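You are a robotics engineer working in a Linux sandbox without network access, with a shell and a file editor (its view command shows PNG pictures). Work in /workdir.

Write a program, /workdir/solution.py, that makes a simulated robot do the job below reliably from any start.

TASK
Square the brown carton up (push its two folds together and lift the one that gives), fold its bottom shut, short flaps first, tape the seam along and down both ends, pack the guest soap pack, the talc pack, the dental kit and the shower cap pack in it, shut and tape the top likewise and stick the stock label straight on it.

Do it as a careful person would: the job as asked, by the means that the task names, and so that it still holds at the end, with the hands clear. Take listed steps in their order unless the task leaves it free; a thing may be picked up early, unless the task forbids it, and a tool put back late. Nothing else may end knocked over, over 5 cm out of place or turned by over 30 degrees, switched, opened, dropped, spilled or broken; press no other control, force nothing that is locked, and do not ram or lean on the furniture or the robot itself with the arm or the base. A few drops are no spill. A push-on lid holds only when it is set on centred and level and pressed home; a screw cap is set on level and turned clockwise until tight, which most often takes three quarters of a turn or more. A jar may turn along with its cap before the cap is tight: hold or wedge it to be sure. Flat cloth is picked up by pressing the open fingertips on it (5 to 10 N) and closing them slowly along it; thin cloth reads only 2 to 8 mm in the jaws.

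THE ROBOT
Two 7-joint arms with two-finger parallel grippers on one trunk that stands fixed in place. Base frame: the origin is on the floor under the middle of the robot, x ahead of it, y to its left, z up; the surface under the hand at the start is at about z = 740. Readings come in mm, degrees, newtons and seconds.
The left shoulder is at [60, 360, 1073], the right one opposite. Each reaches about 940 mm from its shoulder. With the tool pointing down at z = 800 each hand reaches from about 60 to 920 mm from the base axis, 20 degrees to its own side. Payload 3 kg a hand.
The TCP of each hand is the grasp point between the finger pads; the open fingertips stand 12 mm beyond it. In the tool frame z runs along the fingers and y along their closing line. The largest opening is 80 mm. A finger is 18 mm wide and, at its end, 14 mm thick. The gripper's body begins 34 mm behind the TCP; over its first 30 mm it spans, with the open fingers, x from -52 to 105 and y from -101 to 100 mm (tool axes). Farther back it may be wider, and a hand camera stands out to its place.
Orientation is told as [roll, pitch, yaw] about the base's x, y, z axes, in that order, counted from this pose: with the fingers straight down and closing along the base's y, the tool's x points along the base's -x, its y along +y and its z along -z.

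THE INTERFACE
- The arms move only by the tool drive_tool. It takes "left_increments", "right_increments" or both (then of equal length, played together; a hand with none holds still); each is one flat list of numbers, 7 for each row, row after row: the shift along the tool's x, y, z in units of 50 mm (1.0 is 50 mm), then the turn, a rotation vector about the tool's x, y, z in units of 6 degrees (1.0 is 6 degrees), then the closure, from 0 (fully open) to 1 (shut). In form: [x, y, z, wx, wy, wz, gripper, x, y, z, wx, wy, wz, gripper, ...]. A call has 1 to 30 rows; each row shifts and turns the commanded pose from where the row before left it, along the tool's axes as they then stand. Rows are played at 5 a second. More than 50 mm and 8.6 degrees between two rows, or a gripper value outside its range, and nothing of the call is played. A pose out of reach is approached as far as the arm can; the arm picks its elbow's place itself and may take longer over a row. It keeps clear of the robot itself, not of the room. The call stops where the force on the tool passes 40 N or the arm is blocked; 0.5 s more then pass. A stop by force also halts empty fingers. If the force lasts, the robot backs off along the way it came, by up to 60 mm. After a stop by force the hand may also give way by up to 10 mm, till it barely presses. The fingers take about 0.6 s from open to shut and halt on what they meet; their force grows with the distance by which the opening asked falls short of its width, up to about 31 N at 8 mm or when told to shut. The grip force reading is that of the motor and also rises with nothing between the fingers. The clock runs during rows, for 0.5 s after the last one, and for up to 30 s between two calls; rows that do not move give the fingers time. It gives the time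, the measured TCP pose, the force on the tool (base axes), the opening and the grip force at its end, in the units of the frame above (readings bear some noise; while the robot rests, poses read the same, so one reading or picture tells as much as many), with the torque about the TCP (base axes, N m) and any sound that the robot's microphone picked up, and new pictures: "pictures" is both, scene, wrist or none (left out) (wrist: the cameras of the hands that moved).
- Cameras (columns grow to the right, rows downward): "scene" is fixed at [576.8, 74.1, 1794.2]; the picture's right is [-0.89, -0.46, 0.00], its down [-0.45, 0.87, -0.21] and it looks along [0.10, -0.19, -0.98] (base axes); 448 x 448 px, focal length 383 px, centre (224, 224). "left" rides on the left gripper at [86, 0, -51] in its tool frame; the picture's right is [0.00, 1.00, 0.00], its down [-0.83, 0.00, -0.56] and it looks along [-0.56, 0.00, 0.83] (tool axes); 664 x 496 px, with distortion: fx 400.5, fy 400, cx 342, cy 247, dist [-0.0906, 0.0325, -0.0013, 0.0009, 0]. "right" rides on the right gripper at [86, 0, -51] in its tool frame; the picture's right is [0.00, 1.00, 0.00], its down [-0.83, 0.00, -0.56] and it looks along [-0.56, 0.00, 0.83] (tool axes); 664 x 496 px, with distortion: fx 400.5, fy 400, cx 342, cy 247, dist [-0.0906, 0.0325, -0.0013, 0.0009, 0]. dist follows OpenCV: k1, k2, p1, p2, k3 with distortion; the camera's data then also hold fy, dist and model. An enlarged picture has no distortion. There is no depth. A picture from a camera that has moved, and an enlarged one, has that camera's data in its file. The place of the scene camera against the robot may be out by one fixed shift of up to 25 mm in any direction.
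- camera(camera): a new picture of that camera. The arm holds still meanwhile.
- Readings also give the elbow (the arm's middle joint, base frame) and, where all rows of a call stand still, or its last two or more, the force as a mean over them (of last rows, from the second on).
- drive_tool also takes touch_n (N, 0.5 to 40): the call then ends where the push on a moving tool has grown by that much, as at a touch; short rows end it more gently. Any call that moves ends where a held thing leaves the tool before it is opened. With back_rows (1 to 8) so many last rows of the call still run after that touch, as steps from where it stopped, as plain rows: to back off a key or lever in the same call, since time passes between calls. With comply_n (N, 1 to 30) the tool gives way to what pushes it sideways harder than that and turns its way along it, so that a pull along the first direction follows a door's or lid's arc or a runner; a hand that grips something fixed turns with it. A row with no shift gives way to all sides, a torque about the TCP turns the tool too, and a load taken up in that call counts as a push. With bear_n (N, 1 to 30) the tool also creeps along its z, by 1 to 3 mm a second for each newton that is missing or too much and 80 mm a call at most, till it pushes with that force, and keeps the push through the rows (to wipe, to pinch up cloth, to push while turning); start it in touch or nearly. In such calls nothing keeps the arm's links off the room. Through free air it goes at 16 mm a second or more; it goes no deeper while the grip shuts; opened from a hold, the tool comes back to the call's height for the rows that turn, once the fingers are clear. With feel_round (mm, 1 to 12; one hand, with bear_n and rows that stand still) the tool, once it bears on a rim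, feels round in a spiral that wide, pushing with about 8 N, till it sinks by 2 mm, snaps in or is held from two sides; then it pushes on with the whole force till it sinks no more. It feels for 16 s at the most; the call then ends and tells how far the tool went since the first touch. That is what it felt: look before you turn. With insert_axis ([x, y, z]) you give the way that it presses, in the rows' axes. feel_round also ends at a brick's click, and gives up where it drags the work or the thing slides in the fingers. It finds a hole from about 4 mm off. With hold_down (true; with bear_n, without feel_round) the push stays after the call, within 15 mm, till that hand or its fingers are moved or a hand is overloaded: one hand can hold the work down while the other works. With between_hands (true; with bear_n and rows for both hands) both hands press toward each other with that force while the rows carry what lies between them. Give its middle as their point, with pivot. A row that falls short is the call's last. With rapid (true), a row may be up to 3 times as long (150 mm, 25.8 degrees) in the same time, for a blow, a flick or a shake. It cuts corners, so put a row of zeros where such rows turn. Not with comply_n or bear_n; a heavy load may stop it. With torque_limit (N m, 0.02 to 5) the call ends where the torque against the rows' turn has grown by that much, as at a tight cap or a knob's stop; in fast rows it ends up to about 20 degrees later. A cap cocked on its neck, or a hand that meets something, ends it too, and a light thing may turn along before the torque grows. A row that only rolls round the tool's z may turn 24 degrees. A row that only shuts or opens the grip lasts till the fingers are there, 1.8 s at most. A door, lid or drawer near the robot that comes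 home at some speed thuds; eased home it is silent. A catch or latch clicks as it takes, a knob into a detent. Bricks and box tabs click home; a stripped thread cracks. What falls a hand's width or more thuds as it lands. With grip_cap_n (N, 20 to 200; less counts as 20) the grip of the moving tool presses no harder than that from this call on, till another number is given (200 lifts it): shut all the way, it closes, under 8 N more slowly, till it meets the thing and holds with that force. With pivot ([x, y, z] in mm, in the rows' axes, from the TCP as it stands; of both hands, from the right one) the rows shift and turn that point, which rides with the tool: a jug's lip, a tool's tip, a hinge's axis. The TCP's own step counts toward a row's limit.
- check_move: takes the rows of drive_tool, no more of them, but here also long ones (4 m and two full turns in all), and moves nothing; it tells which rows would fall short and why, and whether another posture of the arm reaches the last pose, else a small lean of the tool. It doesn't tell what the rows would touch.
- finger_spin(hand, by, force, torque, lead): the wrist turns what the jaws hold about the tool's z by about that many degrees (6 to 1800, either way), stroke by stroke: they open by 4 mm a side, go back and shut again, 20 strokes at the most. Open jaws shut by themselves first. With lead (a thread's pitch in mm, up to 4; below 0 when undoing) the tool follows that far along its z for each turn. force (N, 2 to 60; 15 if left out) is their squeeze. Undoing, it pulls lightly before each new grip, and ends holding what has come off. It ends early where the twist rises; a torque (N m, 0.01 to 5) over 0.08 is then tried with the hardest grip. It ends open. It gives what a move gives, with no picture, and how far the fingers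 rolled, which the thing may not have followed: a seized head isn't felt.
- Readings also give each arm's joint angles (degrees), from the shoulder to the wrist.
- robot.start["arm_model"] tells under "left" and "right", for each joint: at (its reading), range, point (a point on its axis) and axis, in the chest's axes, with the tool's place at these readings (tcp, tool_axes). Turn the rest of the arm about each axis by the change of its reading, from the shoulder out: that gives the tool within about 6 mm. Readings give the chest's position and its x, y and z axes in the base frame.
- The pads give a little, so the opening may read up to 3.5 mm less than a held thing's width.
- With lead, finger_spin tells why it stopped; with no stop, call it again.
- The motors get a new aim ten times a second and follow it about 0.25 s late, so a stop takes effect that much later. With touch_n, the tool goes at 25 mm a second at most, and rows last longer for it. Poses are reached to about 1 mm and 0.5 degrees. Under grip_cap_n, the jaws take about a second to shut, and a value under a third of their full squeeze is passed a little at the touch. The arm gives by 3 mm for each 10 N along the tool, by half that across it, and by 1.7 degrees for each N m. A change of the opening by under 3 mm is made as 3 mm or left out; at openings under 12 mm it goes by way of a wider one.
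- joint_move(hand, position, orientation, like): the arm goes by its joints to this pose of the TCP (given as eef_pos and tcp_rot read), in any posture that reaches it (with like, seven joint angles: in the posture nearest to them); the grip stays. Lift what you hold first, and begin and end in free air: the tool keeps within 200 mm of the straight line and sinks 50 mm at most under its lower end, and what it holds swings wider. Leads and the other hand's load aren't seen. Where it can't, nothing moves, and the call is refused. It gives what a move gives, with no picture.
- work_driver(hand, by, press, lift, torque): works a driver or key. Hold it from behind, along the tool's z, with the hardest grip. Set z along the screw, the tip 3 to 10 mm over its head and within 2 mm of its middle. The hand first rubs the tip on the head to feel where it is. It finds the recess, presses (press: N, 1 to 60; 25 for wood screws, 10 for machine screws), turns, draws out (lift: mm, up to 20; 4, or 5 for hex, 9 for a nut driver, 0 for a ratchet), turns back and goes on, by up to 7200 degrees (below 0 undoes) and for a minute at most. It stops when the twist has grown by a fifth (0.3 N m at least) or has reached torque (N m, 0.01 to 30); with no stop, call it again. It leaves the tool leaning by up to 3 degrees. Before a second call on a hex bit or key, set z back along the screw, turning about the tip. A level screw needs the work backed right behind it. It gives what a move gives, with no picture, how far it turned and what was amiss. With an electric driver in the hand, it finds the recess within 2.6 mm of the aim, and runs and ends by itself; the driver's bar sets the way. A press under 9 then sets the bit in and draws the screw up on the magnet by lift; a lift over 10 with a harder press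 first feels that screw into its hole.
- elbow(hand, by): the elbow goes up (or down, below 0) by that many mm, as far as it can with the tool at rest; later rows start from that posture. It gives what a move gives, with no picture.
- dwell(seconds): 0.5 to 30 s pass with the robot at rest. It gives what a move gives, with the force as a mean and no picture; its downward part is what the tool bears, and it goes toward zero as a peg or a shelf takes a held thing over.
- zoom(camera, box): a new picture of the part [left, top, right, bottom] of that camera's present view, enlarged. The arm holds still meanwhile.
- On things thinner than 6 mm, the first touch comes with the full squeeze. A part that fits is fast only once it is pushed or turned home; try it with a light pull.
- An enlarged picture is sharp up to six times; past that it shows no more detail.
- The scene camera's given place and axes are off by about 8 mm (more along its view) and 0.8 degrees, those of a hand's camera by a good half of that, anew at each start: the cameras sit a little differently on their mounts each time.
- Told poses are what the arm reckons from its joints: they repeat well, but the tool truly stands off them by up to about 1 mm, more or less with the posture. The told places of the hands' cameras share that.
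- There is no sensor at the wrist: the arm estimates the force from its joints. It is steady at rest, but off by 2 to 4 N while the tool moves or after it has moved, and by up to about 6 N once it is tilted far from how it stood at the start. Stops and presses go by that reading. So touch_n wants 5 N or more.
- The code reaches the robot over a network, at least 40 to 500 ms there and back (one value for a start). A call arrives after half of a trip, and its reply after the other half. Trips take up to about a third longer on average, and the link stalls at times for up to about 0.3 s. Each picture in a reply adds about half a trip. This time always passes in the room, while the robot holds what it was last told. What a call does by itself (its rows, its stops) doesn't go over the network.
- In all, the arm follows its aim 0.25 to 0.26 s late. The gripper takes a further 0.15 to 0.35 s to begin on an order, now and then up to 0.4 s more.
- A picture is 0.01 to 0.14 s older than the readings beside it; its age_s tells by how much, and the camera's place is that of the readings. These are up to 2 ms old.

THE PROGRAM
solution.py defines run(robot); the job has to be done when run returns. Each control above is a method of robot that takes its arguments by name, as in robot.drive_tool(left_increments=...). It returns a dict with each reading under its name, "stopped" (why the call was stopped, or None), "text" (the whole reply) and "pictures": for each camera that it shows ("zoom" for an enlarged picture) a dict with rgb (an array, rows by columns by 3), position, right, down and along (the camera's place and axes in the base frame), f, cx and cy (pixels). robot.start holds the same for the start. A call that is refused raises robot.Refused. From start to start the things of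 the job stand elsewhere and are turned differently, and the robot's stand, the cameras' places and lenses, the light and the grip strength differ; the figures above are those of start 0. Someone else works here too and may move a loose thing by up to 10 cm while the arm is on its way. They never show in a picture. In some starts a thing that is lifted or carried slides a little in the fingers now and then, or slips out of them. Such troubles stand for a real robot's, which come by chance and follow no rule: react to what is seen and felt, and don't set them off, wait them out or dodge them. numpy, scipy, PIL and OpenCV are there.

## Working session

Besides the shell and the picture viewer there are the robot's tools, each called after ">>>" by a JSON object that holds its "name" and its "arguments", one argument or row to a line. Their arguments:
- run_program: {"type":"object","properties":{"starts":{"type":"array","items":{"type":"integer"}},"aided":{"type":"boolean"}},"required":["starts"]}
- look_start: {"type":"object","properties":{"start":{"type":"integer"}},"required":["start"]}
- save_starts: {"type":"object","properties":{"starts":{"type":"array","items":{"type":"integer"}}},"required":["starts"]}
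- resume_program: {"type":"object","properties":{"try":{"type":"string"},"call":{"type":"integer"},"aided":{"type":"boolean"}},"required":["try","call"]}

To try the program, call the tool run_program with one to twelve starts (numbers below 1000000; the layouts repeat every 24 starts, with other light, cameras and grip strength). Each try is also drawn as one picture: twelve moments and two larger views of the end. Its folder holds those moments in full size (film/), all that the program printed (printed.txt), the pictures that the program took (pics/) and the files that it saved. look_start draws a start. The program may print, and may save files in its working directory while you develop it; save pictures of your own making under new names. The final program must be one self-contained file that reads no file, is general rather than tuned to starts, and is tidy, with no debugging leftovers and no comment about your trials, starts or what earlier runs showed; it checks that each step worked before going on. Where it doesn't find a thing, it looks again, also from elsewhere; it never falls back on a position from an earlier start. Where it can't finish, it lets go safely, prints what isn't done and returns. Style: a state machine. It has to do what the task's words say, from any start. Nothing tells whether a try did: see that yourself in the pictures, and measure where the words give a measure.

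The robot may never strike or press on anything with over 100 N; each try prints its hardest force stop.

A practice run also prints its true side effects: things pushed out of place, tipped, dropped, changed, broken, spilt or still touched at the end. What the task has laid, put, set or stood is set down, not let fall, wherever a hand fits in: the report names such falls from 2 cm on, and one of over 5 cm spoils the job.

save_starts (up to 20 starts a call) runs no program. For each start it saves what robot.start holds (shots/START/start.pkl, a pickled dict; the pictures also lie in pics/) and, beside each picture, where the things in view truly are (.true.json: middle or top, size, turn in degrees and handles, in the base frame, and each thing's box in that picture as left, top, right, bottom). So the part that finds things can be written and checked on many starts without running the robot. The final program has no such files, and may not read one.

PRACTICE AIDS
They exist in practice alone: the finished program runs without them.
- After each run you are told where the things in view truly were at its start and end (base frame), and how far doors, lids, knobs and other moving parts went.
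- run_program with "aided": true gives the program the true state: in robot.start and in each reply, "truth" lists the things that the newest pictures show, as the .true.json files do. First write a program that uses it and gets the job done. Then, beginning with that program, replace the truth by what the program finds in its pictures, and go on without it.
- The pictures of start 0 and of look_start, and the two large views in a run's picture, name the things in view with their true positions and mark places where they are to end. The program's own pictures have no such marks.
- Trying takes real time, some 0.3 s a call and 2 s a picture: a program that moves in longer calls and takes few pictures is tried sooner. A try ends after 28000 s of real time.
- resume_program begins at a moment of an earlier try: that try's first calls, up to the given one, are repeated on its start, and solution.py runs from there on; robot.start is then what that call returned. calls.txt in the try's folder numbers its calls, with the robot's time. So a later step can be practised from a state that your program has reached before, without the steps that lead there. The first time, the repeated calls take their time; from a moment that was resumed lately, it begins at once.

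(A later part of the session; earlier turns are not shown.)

```bash
cd /workdir; cat src/d_arms.py src/e_plan.py
```

```text
# ---------------------------------------------------------------- arms

HARDEST_GRIP = {"left": 30, "right": 200}


def wrist(T, hand):
    """Where the wrist is, seen from the shoulder."""
    return T[:3, 3] - 207 * T[:3, 2] - SHOULDER[hand]


def forearm_end(T, hand):
    """Where the forearm ends, beside the wrist, seen from the shoulder."""
    arm = wrist(T, hand)
    return arm - 88 * unit(arm - T[:3, 2] * (arm @ T[:3, 2]))


def stretch(T, hand):
    """How far the arm is stretched beyond what is easy for it; at 15 mm it is straight."""
    return np.linalg.norm(forearm_end(T, hand)) - 703


def within_reach(T, hand):
    """This pose, drawn toward the shoulder if it would stretch the arm."""
    return shifted(T, -unit(wrist(T, hand) * (1, 1, 0)) * lack(3, stretch(T, hand)))


def lean_and_twist(T, hand):
    """The tool's lean from straight down (a rotation vector) and its twist, unwrapped to suit the last joint."""
    lean = np.cross(-EZ, T[:3, 2])
    lean *= math.acos(np.clip(-T[2, 2], -1, 1)) / max(np.linalg.norm(lean), 1e-9)
    twist = yaw_of(Rotation.from_rotvec(-lean).as_matrix() @ T[:3, :3] @ DOWN)
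    outward = unit(wrist(T, hand) * (1, 1, 0))
    middle = math.degrees(math.atan2(outward[1], outward[0]) - lean @ outward) - 45 * SIDE[hand]
    return lean, middle + wrap(twist - middle)


def glide(A, B, hand):
    """The way from pose A to pose B, as a function of the share gone."""
    if gap(A, B)[1] < 30:
        return lambda share: blend(A, B, share)
    (lean_a, twist_a), (lean_b, twist_b) = lean_and_twist(A, hand), lean_and_twist(B, hand)
    return lambda share: pose(A[:3, 3] + share * (B[:3, 3] - A[:3, 3]),
                              Rotation.from_rotvec(lean_a + share * (lean_b - lean_a)).as_matrix()
                              @ turn(EZ, twist_a + share * (twist_b - twist_a)) @ DOWN)


class Arms:
    """Moves the two hands through poses of the base frame, and takes their pictures."""

    def __init__(self, robot):
        self.robot, self.now = robot, robot.start
        self.aim = {hand: self.at(hand) for hand in HANDS}
        self.width = {hand: 80.0 for hand in HANDS}
        self.mount = {hand: np.eye(4) for hand in HANDS}
        self.table_tone = {hand: 0.0 for hand in HANDS}
        self.heard = ""

    def at(self, hand):
        rotation = Rotation.from_euler("xyz", self.now[hand + "_tcp_rot"], degrees=True).as_matrix()
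        return pose(self.now[hand + "_eef_pos"], rotation @ DOWN)

    def opening(self, hand):
        return self.now[hand + "_opening"]

    def force(self, hand):
        return np.array(self.now.get(hand + "_mean force", self.now[hand + "_contact_force"]), float)

    def paths(self, goals, step, spin):
        """Cuts the ways through the goals into rows, as many for one hand as for the other."""
        goals = {hand: listed(goal) for hand, goal in goals.items()}
        paths = {hand: [self.aim[hand]] for hand in goals}
        for k in range(max(map(len, goals.values()))):
            ways = {hand: glide(paths[hand][-1], goal[min(k, len(goal) - 1)], hand) for hand, goal in goals.items()}
            parts = np.array([gap(way(i / 6), way((i + 1) / 6)) for way in ways.values() for i in range(6)])
            count = max(1, math.ceil(6 * (parts / (step, spin)).max() - 1e-6))
            for hand, way in ways.items():
                paths[hand] += [way((i + 1) / count) for i in range(count)]
        return paths

    def rows(self, hand, path):
        rows = []
        for before, after in zip(path, path[1:]):
            step = inverse(before) @ after
            twist = Rotation.from_matrix(step[:3, :3]).as_rotvec(degrees=True)
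            rows += [*step[:3, 3] / 50, *twist / 6, 1 - self.width[hand] / 80]
        return [float(number) for number in rows]

    def go(self, goals, step=40.0, spin=8.0, jaws=None, rest=0, exact=True, **options):
        """Moves each hand to its goal, a pose or a list of poses. Tells whether a touch ended the move."""
        paths = self.paths(goals, step, spin)
        for hand, path in paths.items():
            path[1:] = [T if exact else within_reach(T, hand) for T in path[1:] + [path[-1]] * rest]
            self.width[hand] = self.width[hand] if jaws is None else jaws
        for first in range(0, len(path) - 1, 30):
            parts = {hand: path[first:first + 31] for hand, path in paths.items()}
            rows = {hand + "_increments": self.rows(hand, part) for hand, part in parts.items()}
            self.now = self.robot.drive_tool(**rows, **options)
            self.heard += str(self.now.get("heard", ""))
            stopped, short = self.now["stopped"], "hand out of reach" in self.now["text"]
            for hand, part in parts.items():
                self.aim[hand] = self.at(hand) if stopped or short else part[-1]
            if short and max(gap(self.at(hand), part[-1])[0] for hand, part in parts.items()) > 12:
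                raise Trouble("a hand cannot reach its place")
            if stopped and "as was asked" in stopped:
                return True
            if stopped:
                raise Trouble(stopped)
        return False

    def travel(self, goals, **options):
        """A move that ends in free air, where the hands truly stand at their aims."""
        goals = {hand: [within_reach(T, hand) for T in listed(goal)] for hand, goal in goals.items()}
        self.go(goals, rest=1, exact=False, **options)
        for hand in goals:
            self.aim[hand] = self.at(hand)

    def press(self, hand, way, toward, force, stiffness, start, end, idle=None):
        """Follows way(depth) from free air at start till the hand pushes with this force, and tells the depth."""
        self.go({hand: way(start)}, step=5, rest=2)
        idle, depth = self.force(hand) if idle is None else idle, start
        while (push := (idle - self.force(hand)) @ toward) < force - 1:
            if depth >= end:
                raise Trouble("there is nothing to press on")
            depth = min(end, depth + np.clip((force - push) / stiffness, 1, 5))
            self.go({hand: way(depth)}, step=3, rest=2)
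        return depth

    def jaws(self, width, hand):
        self.go({hand: self.aim[hand]}, jaws=width, rest=2, grip_cap_n=HARDEST_GRIP[hand])

    def settle(self, hand, out):
        """With the tool where it is, takes an arm that has drifted into an easy posture, its elbow so far outward."""
        T, joints = self.aim[hand], self.now[hand + "_joint angles"]
        line = unit(wrist(T, hand) * (1, 1, 0))
        outward = SIDE[hand] * np.cross(EZ, line) @ (self.now[hand + "_elbow"] - SHOULDER[hand])
        if abs(outward - out) < 60 and max(abs(joints[2]), abs(joints[4])) < 95 and joints[5] > 15:
            return
        bearing = -SIDE[hand] * math.degrees(math.atan2(line[1], line[0]))
        last_joint = bearing + SIDE[hand] * lean_and_twist(T, hand)[1]
        like = [bearing - 0.4 * out, 15 + 0.2 * out, 0.45 * out, joints[3], 0, 60, last_joint]
        angles = Rotation.from_matrix(T[:3, :3] @ DOWN).as_euler("xyz", degrees=True).tolist()
        with contextlib.suppress(self.robot.Refused):
            self.now = self.robot.joint_move(hand=hand, position=T[:3, 3].tolist(), orientation=angles, like=like)
            self.aim[hand] = self.at(hand)

    def picture(self, hand):
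        return self.robot.camera(camera=hand)["pictures"][hand]

    def view(self, hand, picture):
        return View(picture, self.mount[hand], self.table_tone[hand], self.opening(hand))

    def look(self, *hands):
        return [self.view(hand, self.picture(hand)) for hand in hands]


# ---------------------------------------------------------------- planning

ROLLER = np.array([141.0, -50.0, 29.0])
LEG = 47
PACKING_PITCH = 22
HAND_SHAPE = np.vstack([grid((-24, 0, 24), np.linspace(-101, 101, 15), (-36, -90)), grid((-50, 98), (-15, 15), [-45]),
                        grid([112], (-15, 15), [-66]), grid((-44, 44), (-40, 40, 105), (-125, -170))])
GUN_SHAPE = np.vstack([grid(np.linspace(-20, 153, 5), (-62, 64), (0, 58)),
                       grid(np.linspace(-152, -45, 5), (-28, -7), (14, 44))])


def gun_grasp(lean=0.0, twist=0.0):
    """The hand on the gun's handle, in the gun's frame."""
    return pose([-37, -17.5, 31], turn(EY, -lean) @ turn(EZ, twist) @ DOWN)


def gun_pose(x, z, pitch, y=0.0, roll=90.0):
    """The gun with its roller at x along the seam and z above the table, pitched nose down; unrolled, it lies flat."""
    return tip_pose([x, y, z], turn(EX, roll) @ turn(EZ, -pitch), ROLLER)


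def rearing(angle, y, lean, twist, lift=0.0):
    """The hand at the end of the handle, when the gun is raised on its nose by this angle; in the lying gun's frame."""
    place = [150 - 288 * cos(angle) + 29 * sin(angle), y, 288 * sin(angle) + 28 * cos(angle) + lift]
    return pose(place, turn(EY, -lean * angle / 60) @ turn(EZ, twist) @ DOWN)


def pitched(pitch):
    return axes([sin(pitch), 0, -cos(pitch)], EX)


def awkwardness(T):
    """A cost for poses that take the left arm near the end of its reach or of its last joint, or fold its wrist."""
    arm = wrist(T, "left")
    reach, backward = np.linalg.norm(arm), -unit(arm[:2]) @ T[:2, 2]
    last_joint = lean_and_twist(T, "left")[1] - math.degrees(math.atan2(arm[1], arm[0]))
    return (3 * lack(last_joint, -175) + 3 * lack(90, last_joint) + lack(-40, stretch(T, "left")) + lack(reach, 430)
            + 0.5 * max(backward, 0) * lack(reach, 680))


def right_arm_reaches(T):
    arm = wrist(T, "right")
    last_joint = lean_and_twist(T, "right")[1] - math.degrees(math.atan2(arm[1], arm[0]))
    return stretch(T, "right") < 6 and np.linalg.norm(arm) > 300 and -105 < last_joint < 195


def cheapest(options):
    """Of options that begin with their cost, the rest of the cheapest; or nothing."""
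    return min(options, key=lambda option: option[0])[1:] if options else None


def footprint(frame, xs, ys):
    return apply(frame, grid(np.linspace(*xs, 10), np.linspace(*ys, 8), [0]))


def pack_box(frame, size):
    return frame, (-size[0] / 2, size[0] / 2), (-size[1] / 2, size[1] / 2), (-50, size[2])


def pack_footprint(frame, size):
    return footprint(*pack_box(frame, size)[:3])


def room(points, frame, *spans):
    """How far the points keep outside a box in this frame; below zero where they enter it."""
    local = apply(inverse(frame), points)[:, :len(spans)]
    low, high = np.array(spans, float).T
    beyond = np.maximum(low - local, local - high)
    return (np.linalg.norm(beyond.clip(0), axis=1) + beyond.max(axis=1).clip(max=0)).min()


def distance(points, frame):
    return np.linalg.norm(points[:, :2] - frame[:2, 3], axis=1).min()


def squaring_room(points, place):
    return min(room(points, place, (-130, 130), (-262, 150)), room(points, place, (-45, 75), (0, 262)),
               distance(points, place) - 145)


def working_room(points, place):
    return min(room(points, place, (-35, 35), (-205, 205)), distance(points, place) - 150)


def open_carton_box(place):
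    return on_table(*place[:2, 3], 0), (-120, 120), (-152, 152), (-50, 172)


class Table:
    """What lies where on the table, and the places chosen for the work."""

    def __init__(self, front, left_end):
        self.front, self.left_end = front, left_end
        self.gun = self.feeder = self.squaring_place = self.work_place = None
        self.gun_upturned = False
        self.packs = {}
        self.flat_way = []

    @property
    def board(self):
        """A box behind the face of the board that leans at the back of the table."""
        return pose([self.front + 425, 0, TABLE], turn(EY, 26)), (0, 500), (-450, 100), (-100, 400)

    def tall_things(self):
        return np.vstack([footprint(self.feeder, (-57, 84), (-60, 60)), footprint(self.gun, (-153, -20), (-28, -7)),
                          footprint(self.gun, (-20, 153), (-62, 64))])

    def choose_places(self, flat):
        """Chooses where to square the carton, and where and how turned to do the rest."""
        tall = self.tall_things()
        packs = [pack_footprint(*pack) for pack in self.packs.values()]
        label_way = footprint(self.feeder, (-230, -57), (-40, 110))
        spots = grid(self.front + np.arange(110, 231, 10), np.arange(-320, 20, 10))

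        def way(place):
            return [blend(flat, place, share) for share in np.linspace(0.2, 1, 5)]

        def squaring_cost(place):
            crowding = (lack(room(tall, place, (-127, 127), (-262, 190)), 15)
                        + lack(room(tall, place, (-50, 50), (-340, 0)), 15)
                        + lack(room(tall, place, (-105, 105), (-315, 262)), 10) + lack(distance(tall, place), 155)
                        + lack(min(room(tall, frame, (-127, 127), (-260, 110)) for frame in way(place)), 8))
            return (10 * crowding + 25 * sum(squaring_room(pack, place) < 5 for pack in packs)
                    + 0.5 * lack(place[0, 3], self.front + 135) + 0.5 * lack(place[0, 3], 520)
                    + 3 * lack(self.front + 190, place[0, 3])
                    + 3 * lack(800, distance(SHOULDER["left"][None], place))
                    + 0.1 * np.linalg.norm(place[:2, 3] - (600, -170)))

        def work_cost(place):
            crowding = (lack(distance(tall, place), 180) + lack(room(tall, place, (-110, 110), (-230, 230)), 10)
                        + lack(room(label_way, place, (-114, 114), (-79, 79)), 15))
            near_end = place @ gun_pose(-135, 179 - LEG, 33)
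            straining = (lack(np.linalg.norm(wrist(near_end @ gun_grasp(), "right")), 295)
                         + 4 * lack(distance(SHOULDER["right"][None], near_end @ pose([-152, -17.5, 29])), 165)
                         + lack(-10, stretch(place @ gun_pose(140, 200, 90) @ gun_grasp(), "right"))
                         + lack(790, distance(SHOULDER["left"][None], place)))
            return (10 * crowding + 3 * straining + 15 * sum(working_room(pack, place) < 5 for pack in packs)
                    + lack(place[0, 3], self.front + 130) + 0.5 * lack(self.front + 190, place[0, 3])
                    + lack(100, gap(place, self.squaring_place)[0])
                    + 1.5 * abs(yaw_of(place)) + 0.3 * lack(place[1, 3], -150))

        self.squaring_place = min((on_table(*spot, 0) for spot in spots), key=squaring_cost)
        self.flat_way = [flat] + way(self.squaring_place)
        self.work_place = min((on_table(*spot, yaw) for spot in spots for yaw in range(-20, 16, 5)), key=work_cost)

    def spare_room(self, points):
        """How far a pack with this footprint keeps out of the way of the work that is still to do."""
        rooms = [room(points, frame, (-127, 127), (-260, 110)) for frame in self.flat_way]
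        rooms += [squaring_room(points, self.squaring_place)] if self.flat_way else []
        return min([working_room(points, self.work_place)] + rooms)

    def obstacles(self, name):
        """Boxes round the feeder's body and all packs but the named one."""
        packs = [pack_box(*pack) for other, pack in self.packs.items() if other != name]
        return packs + [(self.feeder, (-30, 84), (-60, 60), (-50, 76))]

    def hand_room(self, T, opening, name, *boxes):
        """How far a hand at this pose keeps from these boxes, the feeder and all packs but the named one."""
        fingers = grid((-9, 9), np.outer((-1, 1), (opening / 2, opening / 2 + 15)).ravel(), (12, -10))
        points = apply(T, np.vstack([HAND_SHAPE, fingers]))
        under_label = self.feeder, (-57, 0), (-38, 38), (-50, 76)
        return min(points[:, 2].min() - TABLE, *(room(points, *box) for box in [*boxes, under_label, *self.obstacles(name)]))

    def grasps(self, name, frame, carton, pitches=(0, PACKING_PITCH, -PACKING_PITCH)):
        """Clear grasps of a pack in this frame, the easiest first: cost, the left hand's pose in the frame, opening."""
        size = self.packs[name][1]
        options = []
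        for pitch, flip in itertools.product(pitches, (0, 180)):
            grasp = pose((size[2] - 2) * EZ, turn(EZ, flip) @ pitched(pitch))
            clear, opening = max((min(10, self.hand_room(frame @ grasp, opening, name, carton)), opening)
                                 for opening in (min(80, size[1] + 24), size[1] + 12))
            if clear > 3 and stretch(frame @ grasp, "left") < 10:
                options.append((8 * lack(clear, 8) + awkwardness(frame @ grasp), grasp, opening))
        return sorted(options, key=lambda option: option[0])

    def packing_cost(self, name, frame):
        """How hard it will be to take a pack from this frame once the carton stands open."""
        grasps = self.grasps(name, frame, open_carton_box(self.work_place), [PACKING_PITCH])
        return grasps[0][0] if grasps else 1000

    def well_placed(self, name):
        frame, size = self.packs[name]
        return self.spare_room(pack_footprint(frame, size)) > 5 and self.packing_cost(name, frame) < 50

    def table_room(self, points):
        return min(points[:, 0].min() - self.front, self.left_end - points[:, 1].max())

    def parking(self, name, carton):
        """A grasp of a pack, its opening, and a free place for the pack from which it is easy to take again."""
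        frame, size = self.packs[name]
        grasps = self.grasps(name, frame, carton)
        if not grasps:
            return None
        others = np.vstack([footprint(*box[:3]) for box in self.obstacles(name)])
        places = []
        for x, y, yaw in grid(self.front + np.arange(35, 400, 20), np.arange(0, self.left_end - 30, 20), range(0, 180, 30)):
            place = on_table(x, y, yaw)
            points = pack_footprint(place, size)
            inside, apart = self.table_room(points), room(others, *pack_box(place, size)[:3])
            if inside > 10 and apart > 10 and self.spare_room(points) > 12:
                strain = min(awkwardness(place @ pose(30 * EZ, turn(EZ, flip) @ pitched(PACKING_PITCH))) for flip in (0, 180))
                places.append((strain + lack(apart, 45) + lack(inside, 25) + 0.05 * gap(place, frame)[0], place))
        places = (place for _, place in sorted(places, key=lambda option: option[0]) if self.packing_cost(name, place) < 25)
        options = []
        for (rank, place), flip, (cost, grasp, opening) in itertools.product(
                enumerate(itertools.islice(places, 25)), (0, 180), grasps):
            place = place @ pose([0, 0, 0], turn(EZ, flip))
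            if self.hand_room(place @ grasp, size[1] + 12, name, carton) > 6:
                strain = awkwardness(place @ grasp) + 0.03 * gap(place, frame)[1]
                options.append((cost + rank + strain, grasp, opening, place))
        return cheapest(options)

    def sliding(self, name, carton):
        """For a pack that is hemmed in: the left hand's pose in its frame, and the shift that draws it into the open."""
        frame, size = self.packs[name]
        points = pack_footprint(frame, size)
        options = []
        for length, heading in grid(range(20, 141, 20), range(0, 360, 30)):
            shift = length * turn(EZ, heading) @ EX
            grasps = self.grasps(name, shifted(frame, shift), carton)
            if not grasps or self.table_room(points + shift) < 5:
                continue
            swept = np.vstack([points + share * shift for share in (0.25, 0.5, 0.75, 1)])
            crowding = sum(lack(room(swept, *box[:3]), 3) for box in [carton, *self.obstacles(name)])
            for share, yaw, pitch in grid((0, -0.3, 0.3), range(0, 360, 45), (0, -PACKING_PITCH)):
                press = tip_pose([share * size[0], 0, size[2]], turn(EZ, yaw) @ pitched(pitch), [9 * (pitch < 0), 0, 12.5])
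                clear = min(self.hand_room(shifted(frame @ press, part * shift), 4, name, carton) for part in (0, 1))
                if clear > 4 and stretch(frame @ press, "left") < 10:
                    cost = grasps[0][0] + 20 * crowding + 0.5 * length + 60 * abs(share) + 3 * lack(clear, 12)
                    options.append((cost + awkwardness(frame @ press), press, shift))
        return cheapest(options)

    def right_hand_room(self, T, opening, carton):
        """How far the right hand at this pose, and its forearm, keep from all but the gun; below zero out of reach."""
        forearm = SHOULDER["right"] + np.outer((1, 0.8, 0.6), forearm_end(T, "right")) + np.outer((0, 40, 80), EZ)
        clear = min(self.hand_room(T, opening, None, carton, self.board), room(forearm, *carton) - 95)
        return clear if right_arm_reaches(T) else -1.0

    def gun_room(self, frames, carton):
        points = np.vstack([apply(frame, GUN_SHAPE) for frame in frames])
        return min(room(points, *box) for box in [carton, self.board, *self.obstacles(None)])

    def fetching(self, place, carton):
        """A clear grip on the gun, and the frame as near to place as may be in which this grip can lay it down."""
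        options = []
        for lean, twist, short in grid((0, 4, 8, 13, -13), (0, 180), (0, -45, 45)):
            grip, goal = gun_grasp(lean, twist), place @ pose([0, 0, 0], turn(EZ, short))
            if self.right_hand_room(self.gun @ grip, 56, carton) > 3 and right_arm_reaches(goal @ grip):
                strain = max(lack(-10, stretch(frame @ grip, "right")) for frame in (self.gun, goal))
                options.append((abs(lean) + twist + 10 * abs(short) + strain, grip, goal))
        return cheapest(options)

    def turning_over(self, place, carton):
        """For a gun that lies upside down: the ways of the hand that raise it, swing it over and lay it down there."""
        options = []
        for lean, twist, short in grid((6, 33, 60), (0, 180), (0, -45, 45, -90, 90)):
            goal = place @ pose([0, 0, 0], turn(EZ, short))
            up = [self.gun @ rearing(angle, 17.5, lean, twist) for angle in range(0, 61, 5)]
            down = [goal @ rearing(angle, -17.5, 66 - lean, twist + 180) for angle in range(60, -1, -5)]
            over = [raised(up[-1], 45), raised(down[0], 45), down[0]]
            if min(self.right_hand_room(T, 56, carton) for T in up[::4] + over + down[::4]) > 3:
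                options.append((abs(short) + abs(lean - 33) + gap(*over[:2])[1], up, over, down))
        return cheapest(options)

    def raking(self, point, carton):
        """A clear pose of the right hand with its fingertips at this point."""
        options = []
        for forward, leftward, twist in grid((0, 12, 24, 36), (0, 15, 30), range(0, 360, 45)):
            T = tip_pose(point, turn(EY, -forward) @ turn(EX, leftward) @ turn(EZ, twist) @ DOWN, [0, 0, 12.5])
            if (clear := self.right_hand_room(T, 0, carton)) > 0:
                options.append((10 * lack(clear, 15) + forward + leftward, T))
        return cheapest(options)
```

```bash
cd /workdir; sed -n 1,450p src/f_job.py
```

```text
# ---------------------------------------------------------------- the job

def lookout(x, y, z, pitch, yaw):
    return pose([x, y, z], turn(EZ, yaw) @ turn(EY, pitch) @ DOWN)


LOOKOUTS = [{"left": lookout(480, 120, 1130, 8, 0), "right": lookout(480, -480, 1130, 8, 0)},
            {"left": lookout(560, 260, 1100, 0, -90), "right": lookout(560, -620, 1100, 0, 90)},
            {"left": lookout(760, 160, 1080, -8, -90), "right": lookout(760, -440, 1080, -8, 90)},
            {"left": lookout(480, 300, 1130, 8, 0), "right": lookout(620, -600, 1100, 0, 0)},
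            {"left": lookout(620, 0, 1100, 0, 0), "right": lookout(400, -560, 1080, 8, 0)}]
SURE = {"pack": 0.55, "tape gun": 0.55, "label feeder": 0.55, "carton": 0.35, "label": 0.55}
# For each pack: its place across the open carton, the hand's roll there, and the height on which it comes to lie.
PACKING = {"talc pack": (-48, -28, 20), "guest soap pack": (12, 5, 11),
           "shower cap pack": (4, 0, 40), "dental kit": (2, 0, 67)}
QUARTER_TURN = pose([0, 0, 0], turn(EZ, -90))
LABEL_HAND = axes([cos(42), 0, -sin(42)], EY)
LABEL_HEIGHT = 75
LABEL_LINE = 36
STEPS = ["square the carton", "shut and tape the bottom", *(f"pack the {name}" for name in PACKS),
         "shut and tape the top", "stick the label on"]
# Where to go on after a state has failed and the hands have let go. Any other state begins again.
AFTER_TROUBLE = {"square": "size_up", "set_walls": "size_up", "stand_up": "check_standing",
                 "fold_short": "check_short_flaps", "turn_carton": "check_place", "fold_long": "check_place",
                 "take_gun": "check_gun", "tape": "check_gun", "fetch_gun": "check_gun", "rake_gun": "check_gun",
                 "turn_gun_over": "check_gun", "flip": "check_flip", "splay": "check_splay",
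                 "pack": "check_pack", "take_label": "check_label", "lay_label": "check_label",
                 "smooth_label": "check_label"}
MOST_VISITS = collections.defaultdict(lambda: 6, clear_space=20, pack=12, check_pack=12, recover=8)


def flap_point(hand, half, hinge, angle, radius, offset):
    """A point beside the flap on this hand's side: angle is inward from upright, offset is off the outer face."""
    return np.array([0, SIDE[hand] * (half - radius * sin(angle) + offset * cos(angle)),
                     hinge + radius * cos(angle) + offset * sin(angle)])


def backstop(lean, bite, height):
    """The left hand with its fingertips at the flat carton's left fold."""
    return tip_pose([0, 109 - bite, 1.5 + 18 * sin(lean) + height], inward("left", lean, EY), [-9, 0, 12.5])


class Job:
    """The state machine. A state does or checks one step, and returns the name of the next state."""

    def __init__(self, robot):
        self.robot, self.arms = robot, Arms(robot)
        self.table = self.carton = self.gun_place = self.grip = self.failed = None
        self.shape, self.wall_angle, self.squeeze = "flat", 0, 29
        self.bottom_up = self.across = True
        self.lifted = self.tape_ran = self.smoothed = False
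        self.held = {}
        self.moves = 0
        self.to_do = list(STEPS)

    def run(self, state="survey"):
        visits = collections.Counter()
        while state != "done":
            visits[state, len(self.to_do)] += 1
            if visits[state, len(self.to_do)] > MOST_VISITS[state]:
                state = "give_up"
            try:
                state = getattr(self, state)()
            except (Trouble, self.robot.Refused) as trouble:
                print(f"Trouble in {state}: {trouble}")
                self.failed = self.failed if state == "recover" else state
                state = "recover"

    def tick(self, step):
        self.to_do = [other for other in self.to_do if other != step]

    # ------------------------------------------------------------ when a step fails

    def let_go(self, hand):
        """Sets down what the hand holds, opens it and draws it back into free air."""
        arms = self.arms
        arms.aim = {each: arms.at(each) if each == hand else arms.aim[each] for each in HANDS}
        if self.lifted:
            self.lifted = False
            arms.go({each: raised(arms.aim[each], -110) for each in HANDS}, step=5, touch_n=8)
        if hand in self.held and arms.opening(hand) > 12:
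            arms.travel({hand: raised(arms.aim[hand], max(110, TABLE + 240 - arms.aim[hand][2, 3]))}, step=15)
            self.cross_over(hand, raised(self.held[hand][0], 40))
            self.set_down(hand, *self.held[hand])
        self.held.pop(hand, None)
        arms.jaws(min(80, arms.opening(hand) + 12), hand)
        arms.travel({hand: arms.aim[hand] @ pose(-20 * EZ)}, step=8)
        self.rise(hand)

    def recover(self):
        self.let_go("right")
        self.let_go("left")
        return AFTER_TROUBLE.get(self.failed, self.failed)

    def give_up(self):
        for hand in reversed(HANDS):
            with contextlib.suppress(Trouble, self.robot.Refused):
                self.let_go(hand)
        print("Not done:", "; ".join(self.to_do))
        return "done"

    # ------------------------------------------------------------ moves that several steps share

    @property
    def rim(self):
        return 179 if self.bottom_up else 105

    def side_hinges(self, across):
        """How far from the middle, and how high, the upper flaps on the left and right are hinged."""
        return (112, self.rim - 6) if across else (77, self.rim - 2)

    def carton_box(self):
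        if self.shape == "flat":
            return self.carton, (-127, 127), (-260, 110), (-50, 11)
        if self.across:
            return open_carton_box(self.carton)
        return self.carton, (-114, 114), (-79, 79), (-50, self.rim + 45)

    def both(self, function, *arguments):
        """Goals for both hands in the carton's frame: function(hand, *values) for each set of values."""
        return {hand: [self.carton @ function(hand, *values) for values in arguments] for hand in HANDS}

    def between_hands(self):
        """How hard the hands press on what lies between them."""
        return (self.arms.force("left") - self.arms.force("right")) @ self.carton[:3, 1] / 2

    def rise(self, *hands):
        aim = self.arms.aim
        self.arms.travel({hand: raised(aim[hand], lack(aim[hand][2, 3], TABLE + 290)) for hand in hands})

    def make_way(self):
        """Takes the right arm aside, so that the left one can reach over the carton."""
        self.arms.travel({"right": self.carton @ pose([0, -330, 316], inward("right", 0, -EY))})
        self.arms.settle("right", 70)

    def cross_over(self, hand, goal, **options):
        """Takes a hand to a goal by way of a height at which it clears all that stands on the table."""
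        height = TABLE + (135 if self.shape == "flat" else 235 if hand == "left" else 280)
        start = self.arms.aim[hand]
        vias = [raised(T, lack(T[2, 3], height)) for T in (start, goal)]
        upright = distance(start[None, :3, 3], goal) < 30 and gap(start, goal)[1] < 15
        self.arms.travel({hand: goal if upright else vias + [goal]}, **options)

    def pick(self, hand, grasp, opening, width, name, shut_to=0):
        """Comes down on a thing of this width and shuts the fingers on it."""
        arms = self.arms
        arms.go({hand: raised(grasp, 40)}, step=25, jaws=opening, rest=1)
        if arms.go({hand: grasp}, step=8, touch_n=12):
            raise Trouble(f"the fingers met something beside the {name}")
        arms.jaws(shut_to, hand)
        if abs(arms.opening(hand) + 1.5 - width) > 6:
            raise Trouble(f"the {name} is not in the fingers")
        self.held[hand] = grasp, width

    def set_down(self, hand, goal, width):
        arms = self.arms
        arms.go({hand: raised(goal, 22)}, step=20)
        arms.go({hand: raised(goal, -4)}, step=4, touch_n=7)
        arms.jaws(max(50, width + 9) if hand == "right" else width + 9, hand)
        del self.held[hand]
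        arms.travel({hand: raised(goal, 60)}, step=20)

    # ------------------------------------------------------------ looking

    def search(self, kind, finder, views, *hands):
        """Finds a thing in these views, or else in views that these hands take from other places."""
        for poses in LOOKOUTS + [None]:
            *found, score = finder(views)
            if score > SURE[kind]:
                return found
            if poses is None:
                raise Trouble(f"the {kind} is not to be found")
            self.rise(*hands)
            self.arms.travel({hand: poses[hand] for hand in hands}, jaws=80)
            views = self.arms.look(*hands)

    def survey(self):
        """Sets the cameras right, finds the table's edges and all things on it, and chooses the places for the work."""
        arms = self.arms
        pictures = {hand: [] for hand in HANDS}
        for poses in LOOKOUTS[:2]:
            arms.travel(poses, jaws=80)
            for hand in HANDS:
                pictures[hand].append(arms.picture(hand))

        def views_of(*hands):
            return [arms.view(hand, picture) for hand in hands for picture in pictures[hand]]

        def find(kind, finder, *details):
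            return self.search(kind, lambda others: finder(others, table.front, *details), views, *HANDS)

        for hand in HANDS:
            arms.mount[hand], arms.table_tone[hand] = find_mount(pictures[hand]), 0.0
            arms.table_tone[hand] = find_table_tone(views_of(hand))
        views = views_of(*HANDS)
        front = 280 + find_table_edge(views, np.array([280, -650, TABLE]), EX, 950)
        left_end = 600 - find_table_edge(views, np.array([front + 20, 600, TABLE]), -EY, 300)
        table = self.table = Table(front, left_end)
        self.carton, = find("carton", find_flat_carton)
        table.gun = self.gun_place = find("tape gun", find_gun)[0]
        table.feeder, = find("label feeder", find_feeder)
        table.packs = {name: tuple(find("pack", find_pack, name)) for name in PACKS}
        models = [(FLAT_CARTON, self.carton), (GUN, table.gun)]
        models += [(pack_model(name, size), frame) for name, (frame, size) in table.packs.items()]
        for hand in HANDS:
            arms.mount[hand] = arms.mount[hand] @ find_squint(sightings(views_of(hand), models))
        table.choose_places(self.carton)
        return "clear_space"

    def watch_carton(self):
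        """Brings the hands to where their cameras see the carton from its two sides, and takes their pictures."""
        def hand_at(hand):
            middle = -75 if self.shape == "flat" else 0
            return pose([0, middle + SIDE[hand] * 206, 316], inward(hand, 11, SIDE[hand] * EY))

        self.arms.travel(self.both(hand_at, ()), jaws=80)
        self.arms.settle("left", 50)
        return self.arms.look(*HANDS)

    def fit_carton(self, views):
        """The carton's frame, the angle of its walls and the score, in the shapes that it can have now."""
        if self.shape in ("open", "shut"):
            models = {90: [(["card"], block(*((157, 227) if self.across else (227, 157)), self.rim))]}
        else:
            models = {angle: tube_model(angle) for angle in ([0] if self.shape == "flat" else WALL_ANGLES)}
        fits = []
        for (angle, model), (reach, swing, doubt) in itertools.product(models.items(), ((18, 8, 0), (120, 24, 0.05))):
            frame, score = fit(views, model, [self.carton], reach, swing, self.shape == "open")
            fits.append((frame, angle, score - doubt))
        return max(fits, key=lambda found: found[-1])

    def find_carton(self):
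        """Measures where the carton is, and returns the left and the right camera's view of it."""
        for _ in range(3):
            views = self.watch_carton()
            frame, self.wall_angle = self.search("carton", self.fit_carton, views, *HANDS)
            moved, self.carton = gap(frame, self.carton)[0], frame
            if moved < 30:
                break
        return views

    def flap_edges(self, views, low, high):
        """How plainly the flaps on the left and right both show their free edges at an angle in this range."""
        half, hinge = self.side_hinges(self.across)
        edge = Edges([[(-60, 0, 0), (60, 0, 0)]])
        strengths = []
        for hand, view in zip(HANDS, views):
            middles = np.array([flap_point(hand, half, hinge, angle, 74, 0) for angle in range(low, high + 1, 2)])
            step, _ = view.steps(apply(self.carton, middles[:, None] + edge.points), self.carton[:3, 0], 3)
            strengths.append(np.median(np.linalg.norm(step, axis=-1), axis=1).max())
        return min(strengths)

    def shows(self, views, colour, xs, ys, height):
        """The share of a level patch in the carton's frame that shows this colour."""
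        points = grid(np.linspace(*xs, 30), np.linspace(*ys, 30), [height])
        return colour_share(views, apply(self.carton, points), colour)

    # ------------------------------------------------------------ packs

    def approach_pack(self, name, plan):
        """Brings the left hand over a pack and looks at it from there, till it lies where plan() took it to be."""
        arms, table = self.arms, self.table
        for _ in range(4):
            frame, size = table.packs[name]
            steps = plan()
            if steps is None:
                return None
            self.cross_over("left", raised(frame @ steps[0], 110), jaws=80)
            seen, lying = self.search("pack", lambda views: find_pack(views, table.front, name, frame),
                                      arms.look("left"), "left")
            half_turns = round(wrap(yaw_of(seen) - yaw_of(frame)) / 180)
            seen = seen @ pose([0, 0, 0], turn(EZ, 180 * half_turns))
            table.packs[name] = seen, lying
            above = gap(arms.aim["left"], raised(frame @ steps[0], 110))[0] < 60
            if above and lying == size and max(gap(seen, frame)) < 10:
                return steps
        raise Trouble(f"the {name} does not lie still")

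    def take_pack(self, name, grasp, opening):
        frame, size = self.table.packs[name]
        self.pick("left", frame @ grasp, opening, size[1], name)

    def park(self, name):
        """Carries a pack to a free place, if it can be grasped. Tells whether it could."""
        table = self.table
        steps = self.approach_pack(name, lambda: table.parking(name, self.carton_box()))
        if steps:
            grasp, opening, place = steps
            size = table.packs[name][1]
            self.take_pack(name, grasp, opening)
            self.cross_over("left", raised(place @ grasp, 40))
            self.set_down("left", place @ grasp, size[1])
            table.packs[name] = place, size
        return bool(steps)

    def slide(self, name):
        """Draws a pack into the open with the fingertips on its top, if there is a way. Tells whether there is."""
        arms, table = self.arms, self.table
        steps = self.approach_pack(name, lambda: table.sliding(name, self.carton_box()))
        if steps:
            frame, size = table.packs[name]
            press, shift = frame @ steps[0], steps[1]
            arms.go({"left": raised(press, 15)}, step=25, jaws=4)
            depth = arms.press("left", lambda depth: raised(press, -depth), -EZ, 7, 3, -4, 8)
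            arms.go({"left": shifted(raised(press, -depth), shift)}, step=8, rest=1)
            arms.travel({"left": shifted(raised(press, 60), shift)}, step=20)
            table.packs[name] = shifted(frame, shift), size
        return bool(steps)

    def move_a_pack(self, names):
        """Moves one of these packs toward a better place. Tells whether any could be moved."""
        self.moves += 1
        return self.moves < 18 and (any(map(self.park, names)) or any(map(self.slide, names)))

    def clear_space(self):
        """Moves the packs that lie in the way of the work, or where they will be hard to take."""
        table = self.table
        names = [name for name in PACKS if not table.well_placed(name)]
        names.sort(key=lambda name: table.packs[name][0][0, 3])
        return "clear_space" if names and self.move_a_pack(names) else "drag"

    def pack(self):
        arms, table = self.arms, self.table
        name = next(iter(table.packs))
        self.make_way()

        def plan():
            grasps = table.grasps(name, table.packs[name][0], self.carton_box(), [PACKING_PITCH])
            return grasps[0][1:] if grasps else None

        steps = self.approach_pack(name, plan)
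        if steps is None:
            if not self.move_a_pack([name]):
                raise Trouble(f"the {name} cannot be grasped")
            return "pack"
        self.take_pack(name, *steps)
        across, roll, floor = PACKING[name]
        _, width, height = table.packs[name][1]
        goal = self.carton @ pose([8, across, floor + height - 2], turn(EX, roll) @ pitched(PACKING_PITCH))
        self.cross_over("left", shifted(goal, (0, -across / 2, TABLE + 215 - goal[2, 3])))
        arms.go({"left": raised(goal, 50)}, step=25)
        self.set_down("left", goal, width)
        arms.travel({"left": shifted(goal, (0, -across / 2, TABLE + 235 - goal[2, 3]))})
        return "check_pack"

    def check_pack(self):
        packs = self.table.packs
        name = next(iter(packs))
        views = self.find_carton()
        if self.shows(views, PACKS[name][0], (-68, 68), (-100, 100), PACKING[name][2] + 20) > 0.025:
            del packs[name]
            self.tick(f"pack the {name}")
        return "pack" if packs else "fold_short"

    # ------------------------------------------------------------ squaring the carton

    def drag(self):
        """Slides the flat carton to where both hands have room at its folds; small circles let it turn easily."""
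        arms, goal = self.arms, self.table.squaring_place
        self.find_carton()
        length, angle = gap(self.carton, goal)
        if length < 12 and angle < 4:
            return "square"

        def hand(frame, height, x=0, y=0):
            return frame @ pose([x, y - 60, height], inward("right", 0, -EY))

        arms.travel({"left": shifted(arms.aim["left"], 120 * EY), "right": hand(self.carton, 120)})
        arms.go({"right": hand(self.carton, 40)})
        depth = arms.press("right", lambda depth: hand(self.carton, -depth), -EZ, 14, 3.3, -28, -12)
        count = 4 + math.ceil(max(length / 8, angle / 0.8))
        radii = [3 * min(3, k, count - k) for k in range(count + 1)]
        arms.go({"right": [hand(blend(self.carton, goal, k / count), -depth, radius * cos(60 * k), radius * sin(60 * k))
                           for k, radius in enumerate(radii)]}, rest=2)
        self.carton = goal
        arms.travel({"right": hand(goal, 120)})
        return "drag"

    def square(self):
        """Pushes the folds together and lifts the right one, so that the walls part and stay a little apart."""
        arms = self.arms
        first_bite = 9

        def hand_at(hand, angle, slack=0, height=0):
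            bite = np.interp(angle, (8, 25, 65), (first_bite, 3, 1)) - slack
            if hand == "left":
                return backstop(np.interp(angle, (15, 45), (0, 27)), bite, height)
            place = [0, bite - 110 - 150 * cos(angle) - 4 * sin(angle), 1.5 + 150 * sin(angle) + height]
            return tip_pose(place, inward(hand, np.interp(angle, (25, 60), (-8, 0)), -EY), [-9, 0, 12.5])

        def lift(*angles):
            arms.go(self.both(hand_at, *((angle,) for angle in angles)), step=12, rest=2)

        arms.travel(self.both(hand_at, (0, 20, 120)), jaws=44)
        arms.go(self.both(hand_at, (0, 20, 28)), step=25, rest=1)
        arms.go(self.both(hand_at, (0, 20)), step=6, rest=2)
        if max(arms.force(hand)[2] for hand in HANDS) > 12:
            raise Trouble("the fingers met something beside the folds")
        arms.go(self.both(hand_at, (0,)), step=4, rest=3)
        while self.between_hands() < self.squeeze - 2:
            if first_bite >= 20:
                raise Trouble("the folds are not between the hands")
            first_bite += min(4, (self.squeeze - self.between_hands()) / 2.6)
            arms.go(self.both(hand_at, (0,)), step=3, rest=3)
        lift(*range(1, 9), *range(10, 26, 3), 29, 33)
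        if self.between_hands() > 12:
            lift(*range(30, -1, -3))
            self.squeeze = 34
            raise Trouble("the folds do not give")
        lift(*range(37, 70, 4))
        arms.go({"right": [self.carton @ hand_at("right", angle, 2) for angle in range(62, 12, -6)]}, step=15, rest=2)
        arms.travel({"right": [self.carton @ hand_at("right", 14, 25, height) for height in (0, 90)]})
        self.wall_angle = 12
        return "set_walls"

    def set_walls(self):
        """Takes the right fold between the fingers and bends the walls past upright, so that they stay upright."""
        arms, first = self.arms, max(12, self.wall_angle - 8)

        def hook(angle, slack=0, height=0):
            reach = 111.5 + 150 * cos(angle) + np.interp(angle, (12, 25, 85, 135), (-5, -2, 2, 14)) + slack
            place = [0, -reach, 150 * sin(angle) - 4 + height]
            return self.carton @ tip_pose(place, inward("right", 9, -EX), [0, -40, 11])

        def bend(angles, height):
            arms.go({"right": [hook(angle, 0, height(angle)) for angle in angles]}, step=12, rest=2)

        arms.travel({"right": hook(first, 25, 90)}, jaws=80)
        idle = arms.force("right")
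        arms.go({"right": [hook(first, 25), hook(first)]}, step=10, rest=2)
        bend([angle for angle in (14, 17, *range(20, 86, 5)) if angle > first], lambda angle: lack(55, angle) / 10)
        depth = arms.press("right", lambda depth: hook(85, 0, -depth), -EZ, 13, 3, -3, 10, idle)
        arms.travel({"left": [self.carton @ backstop(27, -20, 0), self.carton @ backstop(27, -130, 250)]}, step=30)
        bend((*range(89, 125, 4), 125, 128, 131, 134), lambda angle: np.interp(angle, (107, 127), (0, 2)) - depth)
        self.robot.dwell(seconds=9)
        bend(range(130, 85, -5), lambda angle: 7 - depth)
        arms.travel({"right": hook(90, 30, 100)}, step=15)
        return "size_up"

    def size_up(self):
        """Looks how far the walls of the lying carton are raised, and goes on from there."""
        self.shape = "tube"
        self.find_carton()
        if self.wall_angle == 90:
            return "stand_up"
        if self.wall_angle == 0:
            self.shape = "flat"
            return "drag"
```

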